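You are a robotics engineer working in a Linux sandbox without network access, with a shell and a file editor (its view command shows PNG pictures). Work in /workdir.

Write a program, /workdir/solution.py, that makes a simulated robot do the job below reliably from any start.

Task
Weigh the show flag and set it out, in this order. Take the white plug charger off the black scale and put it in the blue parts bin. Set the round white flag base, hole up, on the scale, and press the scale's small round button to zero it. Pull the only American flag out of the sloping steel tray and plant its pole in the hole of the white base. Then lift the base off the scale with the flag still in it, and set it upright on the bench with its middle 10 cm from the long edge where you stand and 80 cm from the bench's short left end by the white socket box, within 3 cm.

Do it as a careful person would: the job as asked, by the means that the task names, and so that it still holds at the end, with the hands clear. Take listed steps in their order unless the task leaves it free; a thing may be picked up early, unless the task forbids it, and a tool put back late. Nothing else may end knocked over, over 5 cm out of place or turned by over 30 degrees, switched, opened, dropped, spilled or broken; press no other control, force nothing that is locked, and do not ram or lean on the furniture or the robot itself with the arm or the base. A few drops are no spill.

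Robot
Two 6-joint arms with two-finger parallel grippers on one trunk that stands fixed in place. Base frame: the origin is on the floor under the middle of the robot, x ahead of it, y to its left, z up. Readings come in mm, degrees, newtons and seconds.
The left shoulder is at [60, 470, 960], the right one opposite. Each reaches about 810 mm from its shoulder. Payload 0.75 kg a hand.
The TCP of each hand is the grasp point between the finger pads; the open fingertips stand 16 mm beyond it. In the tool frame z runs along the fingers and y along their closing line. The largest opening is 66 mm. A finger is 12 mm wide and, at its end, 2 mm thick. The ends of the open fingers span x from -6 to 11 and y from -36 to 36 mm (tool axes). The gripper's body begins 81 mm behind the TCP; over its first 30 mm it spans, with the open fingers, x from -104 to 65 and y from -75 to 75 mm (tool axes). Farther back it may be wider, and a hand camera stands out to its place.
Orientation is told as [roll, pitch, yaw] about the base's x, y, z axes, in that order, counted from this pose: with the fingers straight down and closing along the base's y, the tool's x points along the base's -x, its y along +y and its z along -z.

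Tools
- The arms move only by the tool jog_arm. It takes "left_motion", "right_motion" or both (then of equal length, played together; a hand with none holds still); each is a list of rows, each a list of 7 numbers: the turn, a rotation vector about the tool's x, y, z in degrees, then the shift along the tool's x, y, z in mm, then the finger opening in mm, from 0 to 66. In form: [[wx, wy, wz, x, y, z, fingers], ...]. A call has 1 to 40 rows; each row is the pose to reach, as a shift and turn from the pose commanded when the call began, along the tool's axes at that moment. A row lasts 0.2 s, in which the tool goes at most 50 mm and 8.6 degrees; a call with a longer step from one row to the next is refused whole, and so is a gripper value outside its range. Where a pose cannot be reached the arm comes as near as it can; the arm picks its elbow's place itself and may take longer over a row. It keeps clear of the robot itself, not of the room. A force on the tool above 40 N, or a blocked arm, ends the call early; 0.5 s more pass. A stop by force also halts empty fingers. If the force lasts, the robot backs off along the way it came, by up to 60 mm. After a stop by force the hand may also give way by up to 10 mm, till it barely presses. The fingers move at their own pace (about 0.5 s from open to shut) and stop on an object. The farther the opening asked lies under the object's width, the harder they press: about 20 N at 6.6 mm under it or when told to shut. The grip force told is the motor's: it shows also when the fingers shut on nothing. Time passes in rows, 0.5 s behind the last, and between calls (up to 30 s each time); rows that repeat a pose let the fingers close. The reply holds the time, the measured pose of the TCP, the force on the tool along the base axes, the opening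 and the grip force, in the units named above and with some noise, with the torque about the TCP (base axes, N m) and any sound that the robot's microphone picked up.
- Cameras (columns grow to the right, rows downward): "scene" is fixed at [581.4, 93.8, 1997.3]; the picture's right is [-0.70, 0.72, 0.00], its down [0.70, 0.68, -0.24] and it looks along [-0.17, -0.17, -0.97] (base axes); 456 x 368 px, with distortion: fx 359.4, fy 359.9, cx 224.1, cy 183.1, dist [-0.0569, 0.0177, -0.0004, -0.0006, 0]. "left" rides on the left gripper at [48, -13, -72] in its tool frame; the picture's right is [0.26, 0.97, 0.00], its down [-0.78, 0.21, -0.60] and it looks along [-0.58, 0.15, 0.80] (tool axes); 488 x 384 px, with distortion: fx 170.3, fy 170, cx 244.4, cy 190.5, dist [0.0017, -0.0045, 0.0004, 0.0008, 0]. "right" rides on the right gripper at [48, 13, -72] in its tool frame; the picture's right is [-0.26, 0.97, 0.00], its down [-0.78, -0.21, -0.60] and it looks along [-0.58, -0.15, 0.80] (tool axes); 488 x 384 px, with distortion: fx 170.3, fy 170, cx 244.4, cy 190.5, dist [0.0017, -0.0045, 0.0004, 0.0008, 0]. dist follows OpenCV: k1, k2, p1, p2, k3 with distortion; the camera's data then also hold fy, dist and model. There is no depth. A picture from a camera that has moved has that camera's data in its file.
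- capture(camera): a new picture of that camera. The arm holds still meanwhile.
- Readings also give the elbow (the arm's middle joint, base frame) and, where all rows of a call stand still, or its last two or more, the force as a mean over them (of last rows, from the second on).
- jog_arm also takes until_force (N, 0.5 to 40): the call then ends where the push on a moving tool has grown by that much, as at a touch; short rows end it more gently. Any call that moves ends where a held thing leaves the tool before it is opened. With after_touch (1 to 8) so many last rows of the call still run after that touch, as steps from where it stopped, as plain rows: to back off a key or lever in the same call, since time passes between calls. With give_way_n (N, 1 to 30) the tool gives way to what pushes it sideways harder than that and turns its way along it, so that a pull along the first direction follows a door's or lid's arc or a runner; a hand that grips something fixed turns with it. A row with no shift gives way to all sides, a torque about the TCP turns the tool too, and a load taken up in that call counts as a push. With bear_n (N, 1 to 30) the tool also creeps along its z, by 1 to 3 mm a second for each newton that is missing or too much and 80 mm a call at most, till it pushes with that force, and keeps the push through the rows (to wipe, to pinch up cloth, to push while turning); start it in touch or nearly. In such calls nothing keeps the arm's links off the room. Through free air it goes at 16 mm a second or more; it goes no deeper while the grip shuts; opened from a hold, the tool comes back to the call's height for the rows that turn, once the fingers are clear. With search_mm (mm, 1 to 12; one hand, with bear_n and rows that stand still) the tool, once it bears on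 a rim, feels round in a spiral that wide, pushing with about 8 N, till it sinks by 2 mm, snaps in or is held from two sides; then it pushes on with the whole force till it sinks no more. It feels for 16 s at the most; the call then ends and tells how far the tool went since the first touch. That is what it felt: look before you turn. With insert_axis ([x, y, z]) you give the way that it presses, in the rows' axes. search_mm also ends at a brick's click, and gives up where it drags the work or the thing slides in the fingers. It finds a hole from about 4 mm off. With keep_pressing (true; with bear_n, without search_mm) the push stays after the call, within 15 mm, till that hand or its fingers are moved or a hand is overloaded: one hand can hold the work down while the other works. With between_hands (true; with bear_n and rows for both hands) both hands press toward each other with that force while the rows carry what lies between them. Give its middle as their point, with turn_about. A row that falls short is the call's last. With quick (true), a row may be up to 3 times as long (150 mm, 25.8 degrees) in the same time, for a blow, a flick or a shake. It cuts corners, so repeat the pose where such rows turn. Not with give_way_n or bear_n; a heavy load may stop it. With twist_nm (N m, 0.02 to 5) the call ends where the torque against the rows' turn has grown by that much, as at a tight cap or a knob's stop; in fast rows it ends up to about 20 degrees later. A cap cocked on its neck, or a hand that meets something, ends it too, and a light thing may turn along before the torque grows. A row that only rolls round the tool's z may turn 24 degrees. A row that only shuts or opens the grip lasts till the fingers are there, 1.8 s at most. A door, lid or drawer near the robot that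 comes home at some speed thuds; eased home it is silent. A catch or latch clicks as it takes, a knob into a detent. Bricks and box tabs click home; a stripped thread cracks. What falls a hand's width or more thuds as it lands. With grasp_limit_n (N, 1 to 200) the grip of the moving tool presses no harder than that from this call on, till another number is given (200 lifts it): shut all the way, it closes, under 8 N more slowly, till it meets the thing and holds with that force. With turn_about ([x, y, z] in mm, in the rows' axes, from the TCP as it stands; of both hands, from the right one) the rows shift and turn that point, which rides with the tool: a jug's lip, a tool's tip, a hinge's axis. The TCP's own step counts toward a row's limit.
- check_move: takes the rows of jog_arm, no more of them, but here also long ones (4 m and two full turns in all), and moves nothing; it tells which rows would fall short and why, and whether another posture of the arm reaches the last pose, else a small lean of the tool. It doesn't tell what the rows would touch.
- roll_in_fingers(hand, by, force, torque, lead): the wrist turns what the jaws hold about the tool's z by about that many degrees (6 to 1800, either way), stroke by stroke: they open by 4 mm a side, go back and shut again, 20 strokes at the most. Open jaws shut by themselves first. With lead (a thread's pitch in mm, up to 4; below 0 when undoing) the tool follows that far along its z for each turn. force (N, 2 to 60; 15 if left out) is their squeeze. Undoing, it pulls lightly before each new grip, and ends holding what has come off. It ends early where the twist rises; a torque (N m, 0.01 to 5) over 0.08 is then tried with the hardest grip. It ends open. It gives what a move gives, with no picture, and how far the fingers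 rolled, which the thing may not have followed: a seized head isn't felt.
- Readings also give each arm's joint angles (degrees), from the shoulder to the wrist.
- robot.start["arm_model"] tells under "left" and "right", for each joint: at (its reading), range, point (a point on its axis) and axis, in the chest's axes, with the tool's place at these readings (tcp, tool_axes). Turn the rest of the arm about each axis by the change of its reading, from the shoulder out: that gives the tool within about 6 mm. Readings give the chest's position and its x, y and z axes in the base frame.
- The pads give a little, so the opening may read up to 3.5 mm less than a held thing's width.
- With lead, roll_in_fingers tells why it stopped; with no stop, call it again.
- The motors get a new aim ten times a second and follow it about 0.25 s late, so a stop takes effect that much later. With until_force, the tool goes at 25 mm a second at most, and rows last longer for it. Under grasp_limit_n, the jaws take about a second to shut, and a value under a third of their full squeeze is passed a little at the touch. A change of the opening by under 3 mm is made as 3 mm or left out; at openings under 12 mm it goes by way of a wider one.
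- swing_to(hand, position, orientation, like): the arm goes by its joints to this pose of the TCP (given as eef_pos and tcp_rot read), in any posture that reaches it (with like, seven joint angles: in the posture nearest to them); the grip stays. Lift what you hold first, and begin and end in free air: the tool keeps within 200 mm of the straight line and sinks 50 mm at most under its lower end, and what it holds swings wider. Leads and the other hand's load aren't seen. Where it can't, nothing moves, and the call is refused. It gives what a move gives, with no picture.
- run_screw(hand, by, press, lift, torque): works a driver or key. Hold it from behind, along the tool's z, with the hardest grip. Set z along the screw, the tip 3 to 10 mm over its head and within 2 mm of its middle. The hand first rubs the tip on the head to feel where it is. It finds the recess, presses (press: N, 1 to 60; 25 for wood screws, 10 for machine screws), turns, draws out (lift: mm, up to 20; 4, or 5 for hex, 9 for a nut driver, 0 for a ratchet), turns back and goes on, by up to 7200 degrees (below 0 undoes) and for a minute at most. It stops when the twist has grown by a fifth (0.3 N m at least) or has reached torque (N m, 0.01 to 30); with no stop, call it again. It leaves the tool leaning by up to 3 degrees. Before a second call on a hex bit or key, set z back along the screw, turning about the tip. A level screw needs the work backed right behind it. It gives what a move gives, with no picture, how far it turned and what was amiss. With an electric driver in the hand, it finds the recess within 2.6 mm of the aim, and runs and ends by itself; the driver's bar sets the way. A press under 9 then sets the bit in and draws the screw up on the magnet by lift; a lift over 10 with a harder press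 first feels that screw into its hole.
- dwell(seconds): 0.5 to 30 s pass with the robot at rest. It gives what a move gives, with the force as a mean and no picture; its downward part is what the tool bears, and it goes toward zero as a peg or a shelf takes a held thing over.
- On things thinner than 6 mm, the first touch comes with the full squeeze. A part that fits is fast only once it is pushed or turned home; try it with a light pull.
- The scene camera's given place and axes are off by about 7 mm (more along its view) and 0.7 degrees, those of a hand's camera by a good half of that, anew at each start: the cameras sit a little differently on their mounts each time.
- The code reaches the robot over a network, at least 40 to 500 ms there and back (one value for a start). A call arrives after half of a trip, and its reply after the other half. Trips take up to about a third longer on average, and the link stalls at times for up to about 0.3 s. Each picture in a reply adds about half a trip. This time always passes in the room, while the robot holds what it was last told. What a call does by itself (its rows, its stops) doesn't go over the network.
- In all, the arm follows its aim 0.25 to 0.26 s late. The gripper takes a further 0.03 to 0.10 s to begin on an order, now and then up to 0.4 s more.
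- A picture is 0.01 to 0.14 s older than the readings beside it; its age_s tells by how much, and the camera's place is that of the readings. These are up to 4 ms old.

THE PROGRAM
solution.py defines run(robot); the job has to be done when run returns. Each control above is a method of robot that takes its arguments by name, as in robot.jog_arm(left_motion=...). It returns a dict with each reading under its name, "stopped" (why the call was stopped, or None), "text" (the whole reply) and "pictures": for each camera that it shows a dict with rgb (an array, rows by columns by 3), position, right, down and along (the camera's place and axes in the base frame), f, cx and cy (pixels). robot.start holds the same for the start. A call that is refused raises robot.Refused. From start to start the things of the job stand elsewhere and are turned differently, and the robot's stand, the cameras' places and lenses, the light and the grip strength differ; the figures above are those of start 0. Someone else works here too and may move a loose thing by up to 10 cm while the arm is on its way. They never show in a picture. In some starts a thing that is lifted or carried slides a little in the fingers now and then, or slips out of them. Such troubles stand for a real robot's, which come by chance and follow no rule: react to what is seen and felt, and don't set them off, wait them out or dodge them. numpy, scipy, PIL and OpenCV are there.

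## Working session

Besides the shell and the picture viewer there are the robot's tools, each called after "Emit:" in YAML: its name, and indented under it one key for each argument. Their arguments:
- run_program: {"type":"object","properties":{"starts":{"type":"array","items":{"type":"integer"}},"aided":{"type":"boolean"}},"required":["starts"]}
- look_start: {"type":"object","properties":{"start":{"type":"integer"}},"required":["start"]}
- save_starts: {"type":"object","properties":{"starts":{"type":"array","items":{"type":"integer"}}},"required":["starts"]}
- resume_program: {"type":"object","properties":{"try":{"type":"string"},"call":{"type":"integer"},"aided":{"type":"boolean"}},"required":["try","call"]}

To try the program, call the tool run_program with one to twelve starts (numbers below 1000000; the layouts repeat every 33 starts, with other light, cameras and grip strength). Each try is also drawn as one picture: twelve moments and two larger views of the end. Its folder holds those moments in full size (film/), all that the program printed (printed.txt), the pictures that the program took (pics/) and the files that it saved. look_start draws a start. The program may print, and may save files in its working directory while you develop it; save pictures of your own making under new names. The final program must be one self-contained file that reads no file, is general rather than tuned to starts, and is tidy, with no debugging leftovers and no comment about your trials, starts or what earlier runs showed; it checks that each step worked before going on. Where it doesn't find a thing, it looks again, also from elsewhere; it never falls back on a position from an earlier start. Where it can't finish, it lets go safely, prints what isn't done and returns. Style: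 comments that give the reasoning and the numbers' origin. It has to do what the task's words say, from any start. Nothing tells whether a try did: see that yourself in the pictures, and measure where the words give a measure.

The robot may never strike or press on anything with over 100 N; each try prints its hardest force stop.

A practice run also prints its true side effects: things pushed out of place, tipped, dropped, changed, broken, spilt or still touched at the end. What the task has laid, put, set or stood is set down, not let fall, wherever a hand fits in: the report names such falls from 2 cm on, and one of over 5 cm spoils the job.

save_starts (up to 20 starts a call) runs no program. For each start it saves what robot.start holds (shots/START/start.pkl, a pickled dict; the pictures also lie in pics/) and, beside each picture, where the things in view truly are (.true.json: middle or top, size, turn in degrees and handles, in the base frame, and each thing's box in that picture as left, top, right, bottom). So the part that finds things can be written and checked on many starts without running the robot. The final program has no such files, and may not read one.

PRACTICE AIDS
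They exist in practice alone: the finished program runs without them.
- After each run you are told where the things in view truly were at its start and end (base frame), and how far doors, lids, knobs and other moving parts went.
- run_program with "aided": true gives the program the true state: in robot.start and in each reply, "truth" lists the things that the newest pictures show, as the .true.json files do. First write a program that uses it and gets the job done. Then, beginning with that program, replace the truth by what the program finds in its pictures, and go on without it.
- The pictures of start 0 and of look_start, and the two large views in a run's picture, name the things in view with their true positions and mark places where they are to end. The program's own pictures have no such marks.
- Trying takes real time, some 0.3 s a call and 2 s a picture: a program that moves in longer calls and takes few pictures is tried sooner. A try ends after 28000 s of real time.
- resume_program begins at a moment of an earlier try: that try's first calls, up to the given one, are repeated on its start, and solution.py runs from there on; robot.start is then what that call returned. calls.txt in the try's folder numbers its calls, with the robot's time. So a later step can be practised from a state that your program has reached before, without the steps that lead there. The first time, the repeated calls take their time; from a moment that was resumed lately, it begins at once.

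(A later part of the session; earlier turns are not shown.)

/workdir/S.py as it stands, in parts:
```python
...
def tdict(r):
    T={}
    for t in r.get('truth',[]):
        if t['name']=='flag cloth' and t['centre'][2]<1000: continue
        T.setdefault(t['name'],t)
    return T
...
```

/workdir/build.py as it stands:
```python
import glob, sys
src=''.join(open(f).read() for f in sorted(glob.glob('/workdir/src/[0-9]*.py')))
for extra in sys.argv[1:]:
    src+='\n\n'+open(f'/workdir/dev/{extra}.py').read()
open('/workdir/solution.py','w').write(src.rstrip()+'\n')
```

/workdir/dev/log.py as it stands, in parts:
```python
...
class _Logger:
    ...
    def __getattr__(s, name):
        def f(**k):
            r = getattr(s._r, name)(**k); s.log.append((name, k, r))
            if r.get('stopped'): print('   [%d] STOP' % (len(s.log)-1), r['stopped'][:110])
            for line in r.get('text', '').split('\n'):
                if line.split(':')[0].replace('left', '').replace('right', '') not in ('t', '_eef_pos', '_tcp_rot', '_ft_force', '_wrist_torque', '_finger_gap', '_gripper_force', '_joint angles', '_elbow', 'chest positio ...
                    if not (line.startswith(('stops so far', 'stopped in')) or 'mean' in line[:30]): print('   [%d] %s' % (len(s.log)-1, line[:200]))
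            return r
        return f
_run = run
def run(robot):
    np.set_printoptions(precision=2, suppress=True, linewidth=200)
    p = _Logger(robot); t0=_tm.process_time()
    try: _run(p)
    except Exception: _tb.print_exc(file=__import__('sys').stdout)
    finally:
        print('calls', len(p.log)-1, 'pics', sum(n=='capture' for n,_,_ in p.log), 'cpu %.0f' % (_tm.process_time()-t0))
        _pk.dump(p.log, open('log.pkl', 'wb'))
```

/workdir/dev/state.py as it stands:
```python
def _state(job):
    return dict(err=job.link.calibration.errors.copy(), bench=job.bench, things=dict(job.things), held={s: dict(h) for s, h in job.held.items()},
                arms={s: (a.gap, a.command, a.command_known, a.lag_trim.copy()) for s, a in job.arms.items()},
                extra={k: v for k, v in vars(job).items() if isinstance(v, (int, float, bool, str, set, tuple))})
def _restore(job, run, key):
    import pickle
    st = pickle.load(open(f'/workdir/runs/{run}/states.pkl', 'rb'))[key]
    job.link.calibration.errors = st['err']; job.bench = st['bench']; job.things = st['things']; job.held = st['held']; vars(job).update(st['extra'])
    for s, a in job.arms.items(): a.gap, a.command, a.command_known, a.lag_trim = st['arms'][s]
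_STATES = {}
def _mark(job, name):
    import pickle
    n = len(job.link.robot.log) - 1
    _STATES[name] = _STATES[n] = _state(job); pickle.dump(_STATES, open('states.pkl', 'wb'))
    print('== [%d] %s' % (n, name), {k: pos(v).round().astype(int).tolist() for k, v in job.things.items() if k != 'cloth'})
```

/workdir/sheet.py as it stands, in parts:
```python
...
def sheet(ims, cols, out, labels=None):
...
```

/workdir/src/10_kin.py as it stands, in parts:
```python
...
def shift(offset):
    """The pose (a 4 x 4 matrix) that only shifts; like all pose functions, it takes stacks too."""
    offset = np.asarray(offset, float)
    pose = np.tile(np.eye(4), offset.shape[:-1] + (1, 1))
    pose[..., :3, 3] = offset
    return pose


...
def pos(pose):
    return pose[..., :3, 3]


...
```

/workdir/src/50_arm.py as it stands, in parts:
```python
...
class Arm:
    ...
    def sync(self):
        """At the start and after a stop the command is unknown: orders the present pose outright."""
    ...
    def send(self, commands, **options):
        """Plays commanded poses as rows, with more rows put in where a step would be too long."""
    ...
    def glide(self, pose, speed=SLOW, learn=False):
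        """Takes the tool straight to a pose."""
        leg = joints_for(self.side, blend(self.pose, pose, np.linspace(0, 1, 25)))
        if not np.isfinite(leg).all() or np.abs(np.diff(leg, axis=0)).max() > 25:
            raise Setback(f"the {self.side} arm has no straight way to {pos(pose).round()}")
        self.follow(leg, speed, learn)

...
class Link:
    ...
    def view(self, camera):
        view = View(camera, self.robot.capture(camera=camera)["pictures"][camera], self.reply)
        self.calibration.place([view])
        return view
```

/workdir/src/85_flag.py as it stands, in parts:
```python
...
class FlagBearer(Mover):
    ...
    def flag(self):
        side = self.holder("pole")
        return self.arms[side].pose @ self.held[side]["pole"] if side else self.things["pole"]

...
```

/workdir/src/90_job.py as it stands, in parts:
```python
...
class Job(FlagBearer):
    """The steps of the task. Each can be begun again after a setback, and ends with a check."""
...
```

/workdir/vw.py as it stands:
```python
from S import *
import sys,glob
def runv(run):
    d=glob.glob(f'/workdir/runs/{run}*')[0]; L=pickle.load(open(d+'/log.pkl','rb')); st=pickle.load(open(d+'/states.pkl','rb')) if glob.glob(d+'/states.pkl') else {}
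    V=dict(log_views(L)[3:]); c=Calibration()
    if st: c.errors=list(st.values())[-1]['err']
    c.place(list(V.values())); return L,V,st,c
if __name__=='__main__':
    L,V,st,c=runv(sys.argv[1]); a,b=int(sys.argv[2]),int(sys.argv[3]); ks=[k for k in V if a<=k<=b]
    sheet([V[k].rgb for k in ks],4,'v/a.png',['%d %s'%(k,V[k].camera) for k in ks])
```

View /workdir/v/a.png

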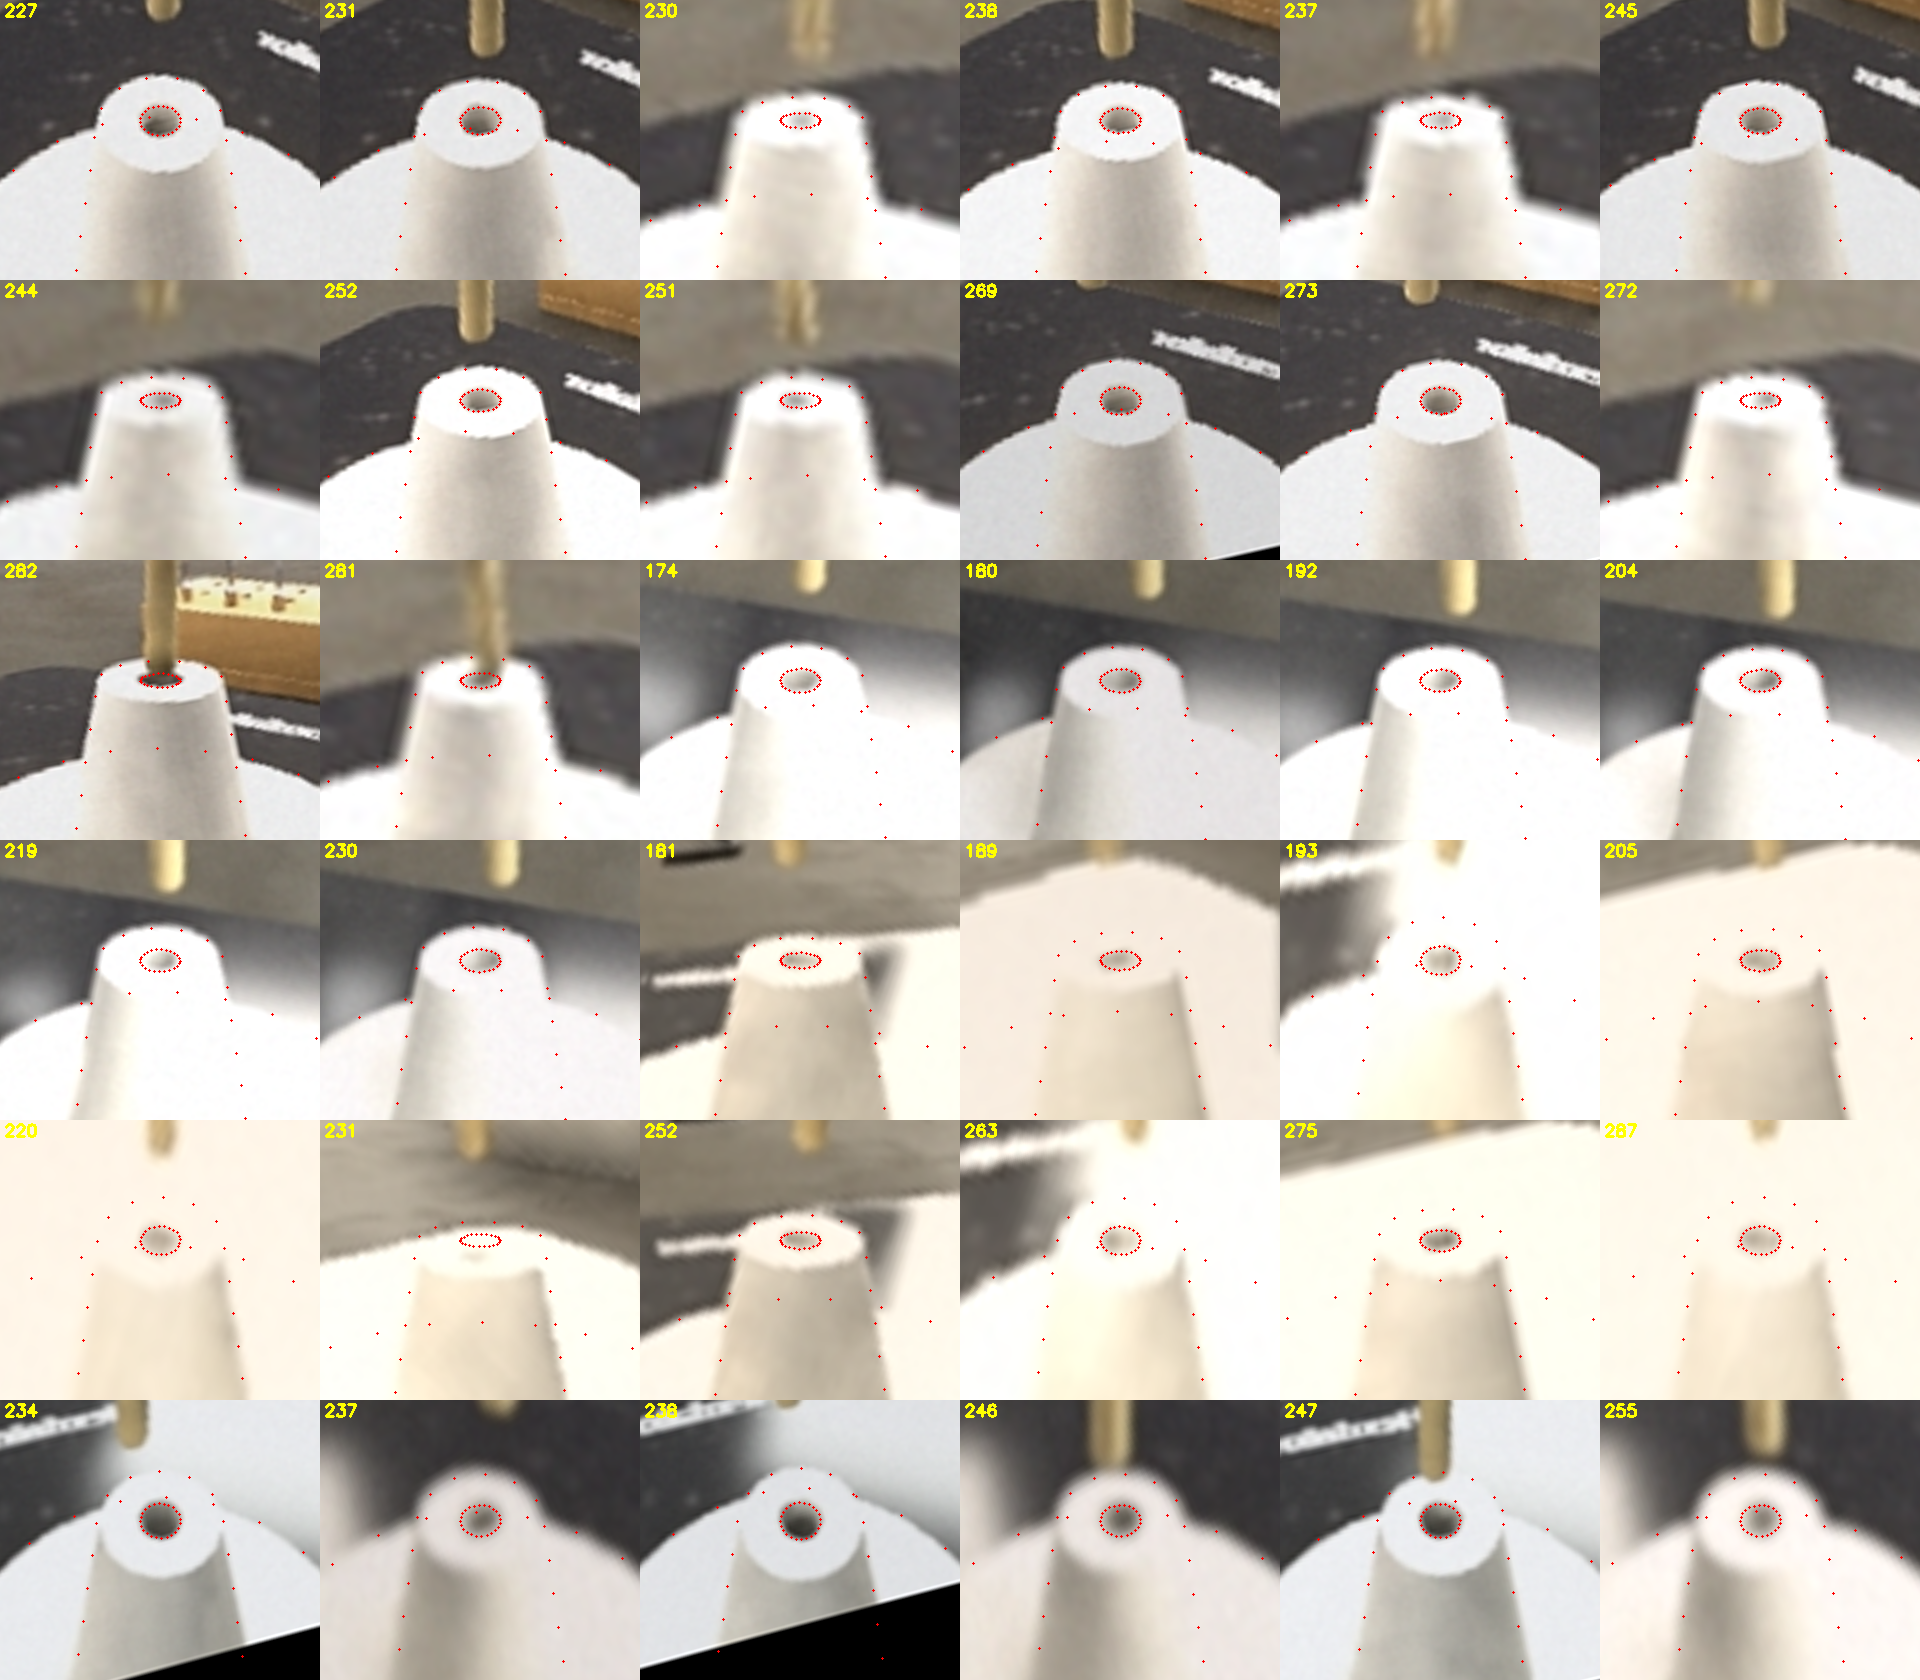

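```bash
cd /workdir && export OMP_NUM_THREADS=1 && python tq.py 019_start0 146 235 | cut -c1-190 | grep -v "^1[789]\|^20"; python - <<'E'
from vw import *
L,V,st,c=runv('019_start0')
for i in (159,160,161,162,163,164,165,166,167,222,224,226): print(i,L[i][0],L[i][2].get('t'),L[i][2].get('left_eef_pos'),L[i][2].get('left_finger_gap'),L[i][2].get('right_eef_pos'),L[i][2].get('right_joint angles'),L[i][2].get('right_ft_force'),(L[i][2].get('stopped') or '')[:60])
print(L[165][2]['text'])
ks=[k for k in V if 146<k<198 or k>209]
for k in ks: b=tdict(L[k][2]).get('flag desk stand'); print(k,b and b['centre'])
sheet([V[k].rgb for k in ks][:12],4,'v/a.png',['%d %s'%(k,V[k].camera) for k in ks])
E
```

```text
146 l 1 dt1.9 dp [ 0.6 -0.2  1.4] dq [-0.02 -0.06 -0.2   0.13] lag [-0.11  2.11  0.48  0.06  0.01 -0.26] [-3.  1. -8.] 
147 l 19 dt4.5 dp [  30.2 -313.2  -51.2] dq [-25.15  21.78 -20.94 -23.56] lag [ 0.18  0.6   0.43  0.08  0.45 -0.11] [-16.  11.   2.] 
149 l 7 dt2.4 dp [  4.1 -13.7 -26.2] dq [-1.05  4.62 -3.53 -1.21] lag [ 0.08  0.46  0.57  0.27  0.58 -0.21] [-14.  10.   3.] 
150 l 2 dt1.1 dp [ 2.8 -1.5  2.7] dq [ 0.06 -0.01 -0.26 -0.53] lag [-0.17  2.7   0.59  0.18  0.19 -0.13] [-2.  0. -7.] [ 46.  66. -26.  44.]
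151 l 2 dt1.1 dp [0.3 0.  0.8] dq [ 0.02 -0.02 -0.13  0.14] lag [-0.16  2.82  0.58  0.25  0.02  0.16] [ 5. -4. -7.] 
152 l 2 dt1.1 dp [0.8 0.1 1.6] dq [ 0.01 -0.08 -0.18  0.11] lag [-0.04  2.86  0.45  0.52  0.11 -0.35] [-2.  2. -8.] 
153 l 6 dt1.9 dp [  1.7 -11.5 -22.6] dq [-0.75  3.98 -3.1  -0.72] lag [ 0.09  0.28  0.98  0.03  0.37 -0.02] [-14.  11.   3.] 
154 l 2 dt1.1 dp [ 3.4 -0.7  0.4] dq [ 0.04  0.3  -0.56 -0.39] lag [-0.14  0.52  0.72  0.03  0.02  0.11] [-8.  4.  4.] 
155 l 1 dt1.3 dp [ 1.  -0.6  1.3] dq [ 0.04  0.18 -0.61  0.47] lag [-0.1   0.7   0.11  0.1   0.48 -0.21] [-8.  7.  4.] [ 50.  61. -26.  44.]
156 l 7 dt2.1 dp [-0.3  0.7 27.3] dq [ 0.04 -2.38 -0.97  3.15] lag [-0.06  3.    0.97  0.1  -0.23  0.03] [-1. -0. -8.] 
157 l 13 dt3.4 dp [ 66.1 164.   21.9] dq [18.69 -6.01  7.2   6.21] lag [-0.09  3.01  0.3   0.3   0.04 -0.21] [10. -4. -7.] 
159 l 12 dt3.4 dp [-38.5   2.8  28.9] dq [-8.09 -7.53  3.21  5.06] lag [ 0.28  2.78  0.07 -0.44 -0.29  0.72] [20. -8. -4.] 
161 l 29 dt6.9 dp [-11.9 -16.5  -8. ] dq [ -7.01   6.6  -11.1   13.99] lag [ 0.13  0.61  0.46 -0.08 -0.05  0.1 ] [-10.   8.   0.] 
163 l 37 dt8.7 dp [-15.6  89.   81.2] dq [ 20.41 -24.47  30.44 -18.8 ] lag [-0.19  2.31  0.22  0.31  0.11 -0.31] [19. -4. -0.] 
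167 l 1 dt1.1 dp [0.3 0.  0.3] dq [ 0.01 -0.04  0.05 -0.13] lag [-0.    1.54  0.39  0.2   0.17  0.06] [ 7. -3.  0.] 
168 r 1 dt0.9 dp [0. 0. 0.] dq [0. 0. 0. 0.] lag [ 0.28  0.32 -0.   -0.16  0.38  0.09] [0. 0. 0.] 
169 l 1 dt1.7 dp [0.1 0.  0. ] dq [-0.01 -0.    0.01 -0.05] lag [-0.01  1.56  0.36  0.23  0.14  0.11] [10. -3.  1.] 
210 l 23 dt5.7 dp [-246.6  303.7  327.8] dq [ 42.7  -74.28  24.5   25.72] lag [ 0.14  0.67  0.09 -0.2  -0.25  0.53] [ 7. -1.  6.] [-39.  94.  -4.  99.]
211 r 12 dt3.1 dp [162.5 172.9 -41. ] dq [ 26.44  15.99   7.55 -44.13] lag [-0.15 -0.   -0.41 -0.16  0.91  0.08] [ 0. -1.  9.] 
213 r 1 dt1.4 dp [ 0.3  1.5 -1.2] dq [ 0.32  0.04  0.25 -0.44] lag [ 0.17  0.04 -0.16 -0.36  0.47  0.37] [ 0. -0.  6.] 
214 r 20 dt4.8 dp [109.9 188.1   4.2] dq [ 24.63  42.53 -52.51  16.4 ] lag [-0.11  0.33  0.62  0.44  0.35 -0.25] [-13. -13. -11.] 
215 r 20 dt4.7 dp [  -4.   -79.8 -110.2] dq [  1.76  19.09 -10.45  35.  ] lag [-0.11  0.12  0.6   0.75 -0.55 -0.09] [5. 4. 6.] [ 39.  40. -44. 106.]
217 r 18 dt4.6 dp [ 14.6 -28.7 -29. ] dq [-4.69 -4.73 11.94 -9.26] lag [ 0.35  2.68  0.16  0.1   0.34 -0.1 ] [23. 20.  7.] 
218 r 2 dt1.1 dp [-0.1 -1.6  0.5] dq [-0.16 -0.   -0.11  0.28] lag [ 0.28  2.89  0.28  0.54  0.02 -0.1 ] [ 5.  3. -5.] 
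219 r 2 dt1.1 dp [ 1.  -1.   3.2] dq [-0.12 -0.31 -0.04 -0.23] lag [ 0.17  2.78  0.02  0.49  0.37 -0.08] [21. 16.  5.] 
220 r 7 dt2.1 dp [  7.8 -12.1 -18.9] dq [-1.56 -0.71  4.87 -4.39] lag [ 0.29  2.82 -0.19  0.39  0.39 -0.25] [24. 20.  6.] [ 33.  56. -38.  92.]
221 r 1 dt1.1 dp [0.  0.1 0. ] dq [ 0.01 -0.39  0.65 -0.64] lag [ 0.3   2.43  0.47  0.4  -0.25 -0.21] [ 4.  3. -1.] 
227 l 1 dt1.1 dp [ 0.   0.  -0.1] dq [ 0.11 -0.01  0.03 -0.02] lag [ 0.51  0.23  0.63 -0.38 -0.14  0.64] [ 2. -2.  6.] 
229 r 1 dt1.1 dp [0.1 0.1 0.2] dq [ 0.    0.05 -0.12  0.06] lag [ 0.05  1.62  0.33  0.09  0.2  -0.05] [-12.  -7.  -9.] 
230 l 1 dt1.2 dp [0. 0. 0.] dq [-0.42  0.01 -0.02 -0.  ] lag [ 0.09  0.21  0.67  0.02 -0.17  0.51] [-2.  2. -8.] [-39.  95.  -3.  99.]
231 r 1 dt1.1 dp [0.1 0.1 0.1] dq [ 0.    0.04 -0.1   0.04] lag [ 0.07  1.58  0.36  0.07  0.12 -0.03] [11.  9.  4.] 
232 l 1 dt1.1 dp [ 0.   0.1 -0.1] dq [ 0.17 -0.01  0.03 -0.02] lag [ 0.34  0.23  0.64 -0.19 -0.15  0.7 ] [ 2. -2.  5.] 
233 r 1 dt1.1 dp [0.1 0.  0. ] dq [ 0.   -0.08  0.14 -0.15] lag [ 0.07  1.51  0.5   0.06 -0.03  0.01] [10.  8.  4.] 
234 l 1 dt1.2 dp [ 0.   0.  -0.1] dq [ 0.03 -0.02  0.03 -0.03] lag [ 0.37  0.2   0.71 -0.21 -0.19  0.55] [ 2. -2.  6.] 
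235 r 1 dt1.0 dp [-0.1  0.   0. ] dq [ 0.01 -0.09  0.15 -0.11] lag [ 0.08  1.42  0.65  0.06 -0.13 -0.03] [13.  8.  5.] [ 33.  51. -38.  96.]
159 jog_arm 480.4 [563.4, 210.6, 904.6] 24.2 [248.4, -505.2, 1216.6] [-10.0, -38.7, 0.0, 94.9, -0.6, 99.1, 2.9] [0.5, -0.6, 0.2] 
160 capture None None None None None None 
161 jog_arm 487.3 [551.5, 194.1, 896.6] 24.2 [248.3, -505.2, 1216.6] [-10.0, -38.7, 0.0, 94.9, -0.6, 99.1, 2.9] [0.5, -0.3, -0.9] 
162 capture None None None None None None 
163 jog_arm 496.0 [535.9, 283.1, 977.8] 24.2 [248.3, -505.2, 1216.6] [-10.0, -38.7, 0.0, 94.9, -0.6, 99.1, 2.9] [-0.1, -0.9, 1.3] 
164 capture None None None None None None 
165 jog_arm 499.5 [602.0, 208.2, 876.9] 0.0 [248.3, -505.2, 1216.6] [-10.0, -38.7, 0.0, 94.9, -0.6, 99.1, 2.9] [0.4, -0.5, -0.1] stopped in row 9 (left hand): the held thing left the tool; 
166 swing_to 500.4 [603.4, 208.1, 879.3] 0.0 [248.3, -505.1, 1216.6] [-10.0, -38.7, 0.0, 94.9, -0.6, 99.1, 2.9] [-0.9, -1.0, -0.9] 
167 jog_arm 501.5 [603.7, 208.1, 879.6] 20.0 [248.3, -505.2, 1216.6] [-10.0, -38.7, 0.0, 94.9, -0.6, 99.1, 2.9] [-0.4, -0.3, -0.9] 
222 jog_arm 613.2 [245.5, 495.9, 1219.4] 0.0 [542.0, -273.6, 1058.0] [35.8, 32.7, 0.0, 50.6, -38.3, 96.5, 100.7] [8.6, 5.3, 3.1] stopped in row 14 (right hand): the force on the tool passed
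224 jog_arm 615.7 [245.6, 495.9, 1219.1] 0.0 [542.3, -273.7, 1058.0] [35.8, 32.8, 0.0, 50.4, -38.2, 96.6, 100.5] [6.5, 5.3, 2.7] stopped in row 5 (right hand): the force on the tool passed 
226 jog_arm 621.7 [245.6, 496.0, 1218.8] 0.0 [542.4, -273.8, 1058.2] [35.8, 32.8, 0.0, 50.4, -38.2, 96.6, 100.3] [3.2, 1.7, 0.4] stopped in row 23 (right hand): the force on the tool passed
t: 499.5
left_eef_pos: [602.0, 208.2, 876.9]
left_tcp_rot: [-1.4, -33.1, -65.7]
left_ft_force: [3.4, -1.3, 0.2]
left_wrist_torque: [0.1, -0.18, 0.05]
left_finger_gap: 0.0
left_gripper_force: 15.0
left_joint angles: [17.7, 41.6, 0.0, 67.9, 32.0, 52.6, -64.2]
left_elbow: [292.1, 396.1, 1145.1]
right_eef_pos: [248.3, -505.2, 1216.6]
right_tcp_rot: [0.8, -24.7, -13.3]
right_ft_force: [0.4, -0.5, -0.1]
right_wrist_torque: [0.0, 0.03, 0.03]
right_finger_gap: 66.0
right_gripper_force: 0.1
right_joint angles: [-10.0, -38.7, 0.0, 94.9, -0.6, 99.1, 2.9]
right_elbow: [-78.9, -445.9, 1231.1]
left joints allow a turn about the tool's z of: [110.0, -240.0]
chest position: [-0.1, -0.1, 959.9]
chest axes: [[1.0, 0.0, 0.0], [0.0, 1.0, 0.0], [0.0, 0.0, 1.0]]
stopped in row 9 (left hand): the held thing left the tool; the commanded pose is now the measured one
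148 [533.0, 37.0, 806.0]
158 [600.0, 201.0, 856.0]
160 [564.0, 209.0, 887.0]
162 [557.0, 191.0, 883.0]
164 [535.0, 277.0, 957.0]
172 [607.0, 192.0, 824.0]
177 [607.0, 192.0, 824.0]
183 [600.0, 194.0, 856.0]
185 [560.0, 209.0, 882.0]
187 [557.0, 189.0, 881.0]
190 [557.0, 285.0, 950.0]
197 [599.0, 196.0, 824.0]
212 [599.0, 196.0, 824.0]
216 [599.0, 196.0, 824.0]
```

View /workdir/runs/019_start0/film.png

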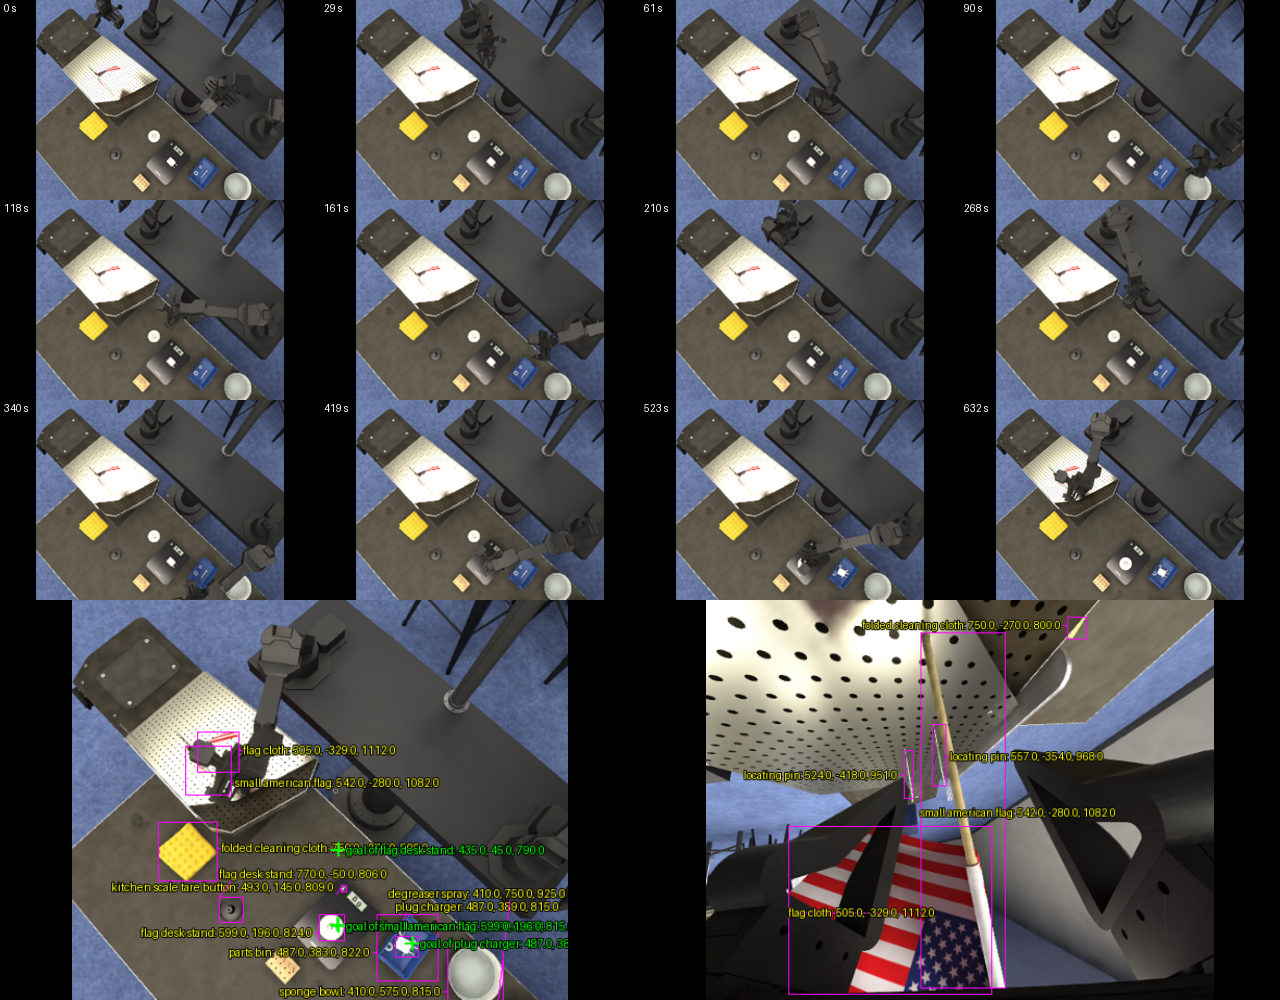

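```bash
cd /workdir && export OMP_NUM_THREADS=1 && python - <<'E'
from vw import *
L,V,st,c=runv('019_start0')
for i in range(219,232):
    n,k,r=L[i]
    if 't' in r: print(i,n,len(k.get('right_motion',[])),np.round(k.get('right_motion',[[0]])[-1],1),r['t'],r['right_eef_pos'],r['right_tcp_rot'],r['right_finger_gap'],r['right_gripper_force'],r['right_ft_force'],r['right_wrist_torque'], [ (t['centre']) for t in r.get('truth',[]) if t['name']=='small american flag'])
print(L[222][2]['text'][-500:])
print(np.round(L[222][1]['right_motion'],1))
for run in ('019_start2','019_start3','019_start9'):
    L=runv(run)[0]
    for i,(n,k,r) in enumerate(L):
        if n=='jog_arm' and 'right_motion' in k and 2<r['right_finger_gap']<6 and not 2<L[i-1][2].get('right_finger_gap',3)<6:
            for j in (i,i+1): r=L[j][2]; print(run,j,len(L[j][1]['right_motion']),r['right_eef_pos'],r['right_finger_gap'],r['right_gripper_force'],r['right_ft_force'],r['right_joint angles'])
ks=[k for k in V if 146<k<198 or k>209]
ks=[148,158,160,162,164,172,212,216]
sheet([V[k].rgb for k in ks][:12],4,'v/a.png',['%d %s'%(k,V[k].camera) for k in ks])
E
```

```text
219 jog_arm 2 [-0.6  0.1  0.6 -0.5  1.3 -0.5 30. ] 606.6 [532.5, -253.7, 1043.1] [11.3, -36.9, -75.1] 29.9 0.1 [20.6, 16.3, 5.0] [-0.08, 0.36, -0.2] [[539.0, -280.0, 1082.0]]
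220 jog_arm 7 [-0.  -0.1 -0.1  0.4 -1.1 24.8 30. ] 608.7 [540.3, -265.8, 1024.2] [11.3, -37.0, -74.8] 29.9 0.0 [23.7, 19.5, 6.2] [-0.25, 0.26, -0.23] [[540.0, -280.0, 1082.0]]
221 jog_arm 1 [ 0. -0. -0.  0.  0.  0.  0.] 609.8 [540.3, -265.7, 1024.2] [11.6, -36.9, -74.6] 1.8 20.2 [3.7, 3.2, -0.8] [-0.42, -0.51, 0.18] [[539.0, -280.0, 1082.0]]
222 jog_arm 17 [ -0.4  -0.1  -0.2 -52.3   5.3 -38.    0. ] 613.2 [542.0, -273.6, 1058.0] [10.1, -36.9, -72.8] 1.8 20.2 [8.6, 5.3, 3.1] [-0.4, 0.07, -0.22] [[541.0, -280.0, 1082.0]]
223 swing_to 0 [0] 614.1 [542.0, -273.6, 1058.0] [10.2, -36.9, -72.8] 1.8 20.6 [-10.8, -6.9, -10.6] [-0.27, -0.31, 0.13] [[541.0, -280.0, 1082.0]]
224 jog_arm 18 [ -1.1  -0.6   2.2 -33.4  -1.3 -21.    0. ] 615.7 [542.3, -273.7, 1058.0] [10.0, -36.8, -72.7] 1.8 20.4 [6.5, 5.3, 2.7] [-0.62, 0.14, -0.28] [[542.0, -280.0, 1082.0]]
225 swing_to 0 [0] 616.6 [542.3, -273.7, 1058.0] [10.0, -36.8, -72.7] 1.8 20.1 [-2.9, -1.5, -4.4] [-0.43, -0.1, -0.07] [[542.0, -280.0, 1082.0]]
226 jog_arm 36 [ -1.1  -0.7   2.3 -33.2  -1.6 -21.2   0. ] 621.7 [542.4, -273.8, 1058.2] [9.9, -36.8, -72.5] 1.8 20.6 [3.2, 1.7, 0.4] [-0.56, -0.01, -0.18] [[542.0, -280.0, 1082.0]]
227 jog_arm 0 [0] 622.8 [542.5, -273.8, 1058.1] [10.0, -36.8, -72.6] 1.8 19.9 [7.3, 4.5, 3.4] [-0.17, 0.11, -0.08] [[542.0, -280.0, 1082.0]]
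228 swing_to 0 [0] 623.7 [542.4, -273.8, 1058.2] [10.0, -36.8, -72.6] 1.8 19.7 [-3.4, -2.6, -4.6] [-0.39, -0.07, -0.1] [[542.0, -280.0, 1082.0]]
229 jog_arm 1 [-0.  -0.   0.  -0.   0.   0.  21.8] 624.8 [542.5, -273.7, 1058.4] [10.0, -36.8, -72.6] 21.8 0.0 [-12.4, -7.0, -8.7] [-0.01, -0.16, 0.03] [[542.0, -280.0, 1082.0]]
230 jog_arm 0 [0] 626.0 [542.5, -273.6, 1058.5] [10.1, -36.8, -72.6] 21.8 0.1 [-11.2, -7.0, -7.9] [-0.1, -0.17, 0.04] [[542.0, -280.0, 1082.0]]
231 jog_arm 1 [ 0.   0.   0.   0.  -0.   0.  41.8] 627.1 [542.6, -273.5, 1058.6] [10.1, -36.8, -72.6] 41.9 0.1 [10.6, 9.4, 4.4] [-0.17, 0.26, -0.23] [[542.0, -280.0, 1082.0]]
 1.8
right_gripper_force: 20.2
right_joint angles: [35.8, 32.7, 0.0, 50.6, -38.3, 96.5, 100.7]
right_elbow: [231.9, -346.2, 1180.1]
right joints allow a turn about the tool's z of: [70.0, -270.0]
chest position: [0.0, -0.1, 959.9]
chest axes: [[1.0, 0.0, -0.0001], [0.0, 1.0, 0.0], [0.0001, 0.0, 1.0]]
stops so far: 1, the hardest at 40 N
stopped in row 14 (right hand): the force on the tool passed its limit at 40 N (the readings are from after the stop); the commanded pose is now the measured one
[[ -0.8   0.3   0.1  -3.    2.2  -5.1   0. ]
 [ -0.8   0.3   0.1  -4.5   2.3  -6.1   0. ]
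 [ -0.8   0.3   0.1  -7.    2.4  -7.8   0. ]
 [ -0.8   0.3   0.1 -10.4   2.6 -10.2   0. ]
 [ -0.8   0.3   0.1 -14.6   2.8 -13.    0. ]
 [ -0.8   0.2   0.1 -19.3   3.1 -16.3   0. ]
 [ -0.8   0.2   0.1 -24.2   3.4 -19.7   0. ]
 [ -0.8   0.2   0.1 -29.2   3.6 -23.1   0. ]
 [ -0.8   0.1   0.1 -34.    3.9 -26.4   0. ]
 [ -0.8   0.1   0.1 -38.5   4.1 -29.6   0. ]
 [ -0.8   0.1   0.1 -42.6   4.4 -32.4   0. ]
 [ -0.7   0.1   0.1 -46.2   4.5 -34.9   0. ]
 [ -0.7   0.    0.1 -49.2   4.7 -37.    0. ]
 [ -0.7   0.    0.1 -51.2   4.9 -38.1   0. ]
 [ -0.6  -0.   -0.  -52.    5.1 -38.3   0. ]
 [ -0.5  -0.1  -0.1 -52.2   5.2 -38.1   0. ]
 [ -0.4  -0.1  -0.2 -52.3   5.3 -38.    0. ]]
019_start2 225 1 [536.7, -361.4, 996.5] 3.3 26.8 [4.3, 1.9, 0.1] [26.7, 33.4, 0.0, 61.3, -36.3, 97.6, 111.4]
019_start2 226 15 [538.6, -374.3, 1057.6] 3.3 26.8 [2.0, 1.4, -6.2] [25.4, 32.2, 0.0, 51.7, -37.9, 105.0, 103.2]
019_start3 152 1 [539.1, -361.1, 1029.7] 3.6 24.0 [-2.9, -3.1, -2.4] [29.0, 30.4, 0.0, 62.8, -43.7, 96.6, 109.0]
019_start3 153 15 [536.4, -373.9, 1089.9] 3.6 24.1 [-0.3, -0.3, -9.1] [27.8, 28.8, 0.0, 53.9, -45.0, 103.3, 100.6]
019_start9 218 1 [541.6, -653.7, 1002.1] 3.3 32.5 [22.8, -1.2, 1.8] [-6.1, 25.9, 0.0, 74.1, -42.3, 77.3, 95.6]
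019_start9 219 15 [540.4, -669.5, 1066.7] 3.3 32.7 [-17.2, 1.8, -8.0] [-8.0, 24.7, 0.0, 63.7, -41.0, 84.2, 87.0]
```

View /workdir/v/a.png

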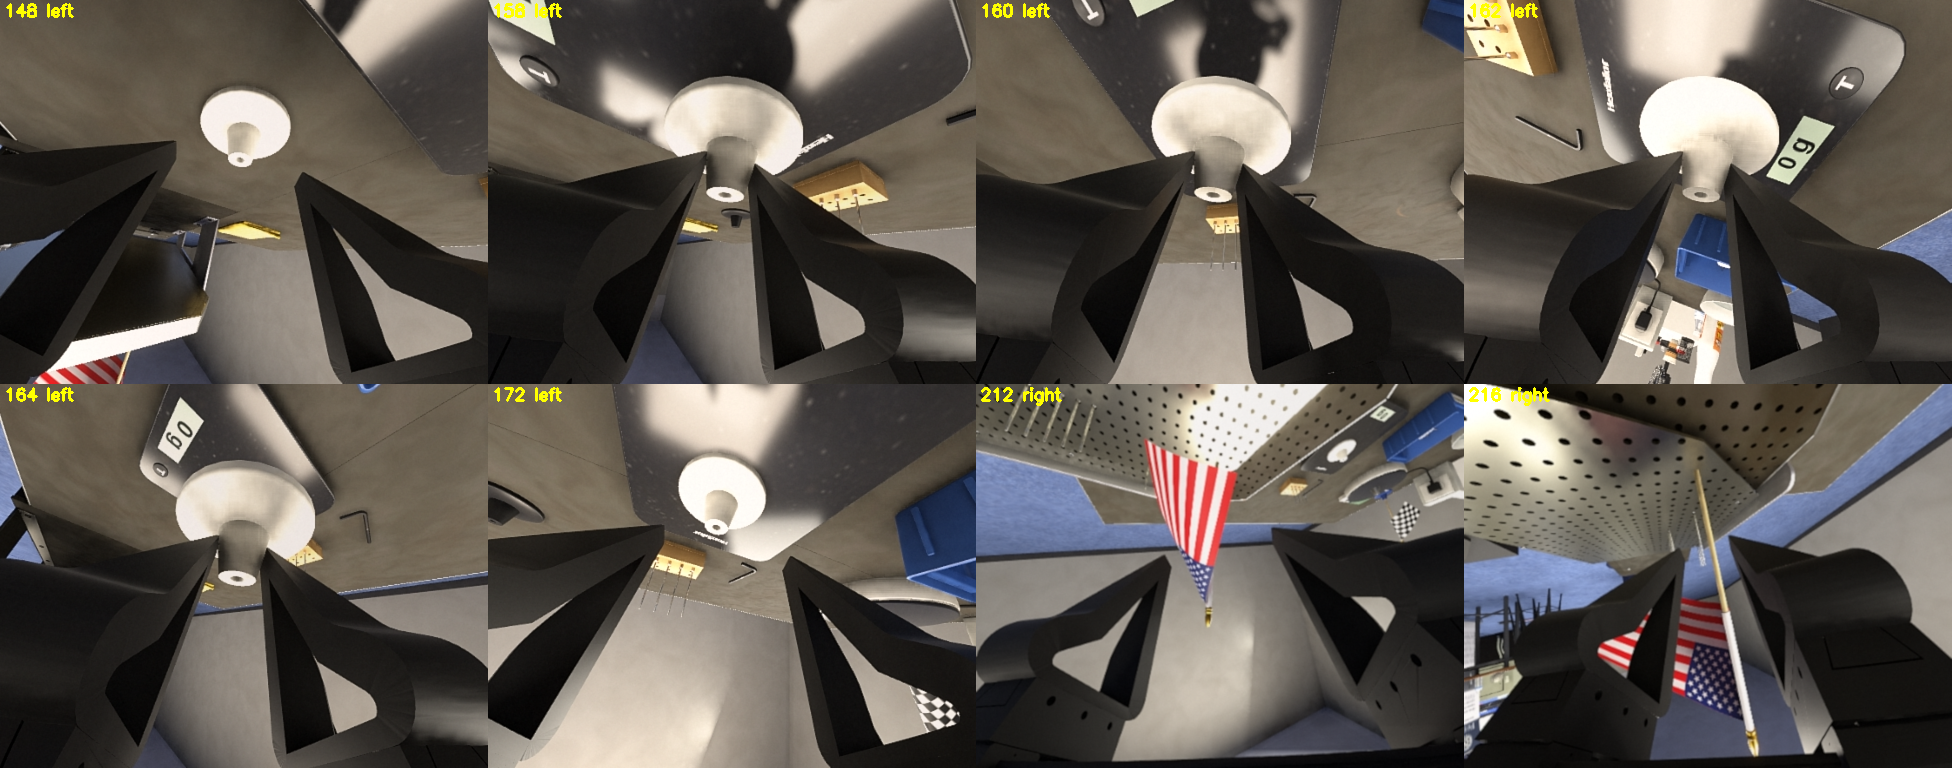

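```bash
cd /workdir && python - <<'E'
s=open('dev/log.py').read()
s=s.replace("            r = getattr(s._r, name)(**k);","            if _JOBS: _STATES[len(s.log)-1] = _state(_JOBS[0])\n            r = getattr(s._r, name)(**k);")
s=s.replace("        _pk.dump(p.log, open('log.pkl', 'wb'))","        _pk.dump(p.log, open('log.pkl', 'wb')); _pk.dump(_STATES, open('states.pkl', 'wb'))")
s=s.replace("_run = run\n","_run = run\n_JOBS = []\n_init = Job.__init__\ndef _init2(self, robot): _init(self, robot); _JOBS.append(self)\nJob.__init__ = _init2\n")
s=s.replace("except Exception: _tb.print_exc(file=__import__('sys').stdout)","except Exception: print(_tb.format_exc()[-700:])")
open('dev/log.py','w').write(s)
s=open('dev/state.py').read()
s=s.replace("; pickle.dump(_STATES, open('states.pkl', 'wb'))","").replace("print('== [%d] %s' % (n, name), {k: pos(v).round().astype(int).tolist() for k, v in job.things.items() if k != 'cloth'})","print('== [%d] %s' % (n, name))")
open('dev/state.py','w').write(s)
E
cat > dev/t6.py <<'E'
def _truth(job, name='small american flag'):
    return [t['centre'] for t in job.link.reply.get('truth', []) if t['name'] == name]
def run(robot):
    job = Job(robot); _restore(job, '019_start0', 'zero_scale'); self = job
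    for a in job.arms.values(): a.command_known = False; a.lag_trim *= 0
    arm = self.arms['right']; arm.gap = 0
    axis = self.flag[:3, 2]; arm.sync(); P0 = arm.pose
    self.view('right')
    def show(t): 
        d = pos(arm.pose) - pos(P0); print(t, 'along %.1f' % (d @ axis), 'side', d - (d @ axis) * axis, self.link.reply['right_ft_force'], arm.width, _truth(job))
    show('start')
    arm.glide(shift(4 * axis) @ P0); show('glide')
    for k in range(12):
        arm.send([shift(4 * axis) @ arm.command]); show(8 + 4 * k)
E
python build.py state t6 log
```

```text
(no output)
```

Emit:
resume_program:
  try: "019_start0"
  call: 221
  aided: true

```text
start 0: the program ran to its end; ended at 623 s after 15 calls; force stops 0; side effects: flag is still touched; picture: runs/020_start0/film.png
truly, at the start (base frame, mm): plug charger middle [569.0, 220.0, 820.0], turned 90.0 degrees; parts bin middle [487.0, 383.0, 822.0], turned -86.0 degrees; flag desk stand middle [533.0, 37.0, 806.0], turned 59.0 degrees; kitchen scale pan top [597.0, 200.0, 808.0], turned -90.0 degrees; kitchen scale tare button middle [493.0, 145.0, 809.0], slid to -0.0 (shut 0.0, open 2.0); small american flag middle [539.0, -280.0, 1082.0], turned -57.0 degrees; white stand's hole top [533.0, 37.0, 797.0], turned 59.0 degrees; demo bench top [710.0, 160.0, 790.0], turned 90.0 degrees; flag cloth middle [500.0, -328.0, 1110.0], its own corners [[541.0, -286.0, 1093.0], [463.0, -361.0, 1035.0], [428.0, -297.0, 1094.0], [540.0, -310.0, 1191.0]], 41% lying open; locating pin middle [524.0, -418.0, 951.0], turned 90.0 degrees; locating pin middle [524.0, -434.0, 947.0], turned 90.0 degrees; locating pin middle [524.0, -450.0, 943.0], turned 90.0 degrees; locating pin middle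 [524.0, -466.0, 939.0], turned 90.0 degrees; locating pin middle [524.0, -482.0, 934.0], turned 90.0 degrees; locating pin middle [557.0, -354.0, 968.0], turned 90.0 degrees
truly, at the end (base frame, mm): plug charger middle [487.0, 389.0, 815.0], turned 105.0 degrees; parts bin middle [487.0, 383.0, 822.0], turned -86.0 degrees; flag desk stand middle [599.0, 196.0, 824.0], turned 4.0 degrees; kitchen scale pan top [597.0, 200.0, 808.0], turned -90.0 degrees; kitchen scale tare button middle [493.0, 145.0, 809.0], slid to -0.0 (shut 0.0, open 2.0); small american flag middle [541.0, -290.0, 1139.0], turned -56.0 degrees; white stand's hole top [599.0, 196.0, 815.0], turned 4.0 degrees; demo bench top [710.0, 160.0, 790.0], turned 90.0 degrees; flag cloth middle [503.0, -339.0, 1168.0], its own corners [[543.0, -297.0, 1150.0], [467.0, -373.0, 1092.0], [429.0, -311.0, 1153.0], [543.0, -321.0, 1249.0]], 40% lying open; locating pin middle [557.0, -354.0, 968.0], turned 90.0 degrees; locating pin middle [524.0, -418.0, 951.0], turned 90.0 degrees; folded cleaning cloth middle [750.0, -270.0, 800.0], turned 90.0 degrees; degreaser spray trigger middle [397.0, 784.0, 1015.0], turned to -0.0 degrees (shut 0.0, open 20.0); flag desk stand middle [770.0, -50.0, 806.0], turned 90.0 degrees; degreaser spray middle [410.0, 750.0, 925.0], turned -70.0 degrees; sponge bowl middle [410.0, 575.0, 815.0], turned 90.0 degrees
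truly, parts that move: kitchen scale tare button slides from 0 (shut) to 2 (open) mm: -0 at the start, -0 to 2 on the way, -0 at the end; degreaser spray trigger turns from 0 (shut) to 20 (open) degrees: -0 at the start, -0 to -0 on the way, -0 at the end; turntable plate turns from 0 (shut) to 360 (open) degrees: 0.3 at the start, 0.3 to 0.3 on the way, 0.3 at the end
start along 0.0 side [0. 0. 0.] [6.2, 3.5, 1.0] 1.8 [[539.0, -280.0, 1082.0]]
glide along 3.5 side [ 1.17 -0.29 -0.07] [-4.3, -3.0, -8.9] 1.8 [[541.0, -281.0, 1085.0]]
8 along 8.0 side [1.22 0.23 0.05] [-5.1, -3.8, -9.7] 1.8 [[542.0, -281.0, 1090.0]]
12 along 9.7 side [0.8  0.33 0.08] [-2.9, -3.3, -8.6] 1.8 [[541.0, -281.0, 1092.0]]
16 along 13.7 side [0.97 0.64 0.15] [-3.7, -2.1, -9.9] 1.8 [[541.0, -282.0, 1095.0]]
20 along 18.5 side [1.22 0.76 0.18] [-5.1, -3.9, -9.2] 1.8 [[542.0, -283.0, 1100.0]]
24 along 23.1 side [1.37 0.81 0.19] [-5.3, -4.5, -9.9] 1.8 [[542.0, -284.0, 1105.0]]
28 along 27.8 side [2.04 1.27 0.29] [-6.2, -3.7, -10.4] 1.8 [[543.0, -285.0, 1109.0]]
32 along 30.5 side [1.81 0.91 0.21] [-5.1, -3.4, -10.1] 1.8 [[543.0, -286.0, 1112.0]]
36 along 37.6 side [2.05 1.83 0.42] [-8.3, -5.6, -9.9] 1.6 [[542.0, -287.0, 1119.0]]
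40 along 41.0 side [1.82 2.01 0.46] [-8.0, -5.5, -10.4] 1.6 [[542.0, -287.0, 1122.0]]
44 along 46.8 side [1.67 2.44 0.56] [-9.4, -6.4, -11.2] 1.6 [[542.0, -288.0, 1128.0]]
48 along 52.4 side [1.42 3.01 0.7 ] [-10.7, -7.2, -10.2] 1.6 [[542.0, -289.0, 1133.0]]
52 along 58.0 side [1.08 3.3  0.76] [-12.2, -8.0, -10.4] 1.6 [[541.0, -290.0, 1139.0]]
calls 15 pics 1 cpu 0
```

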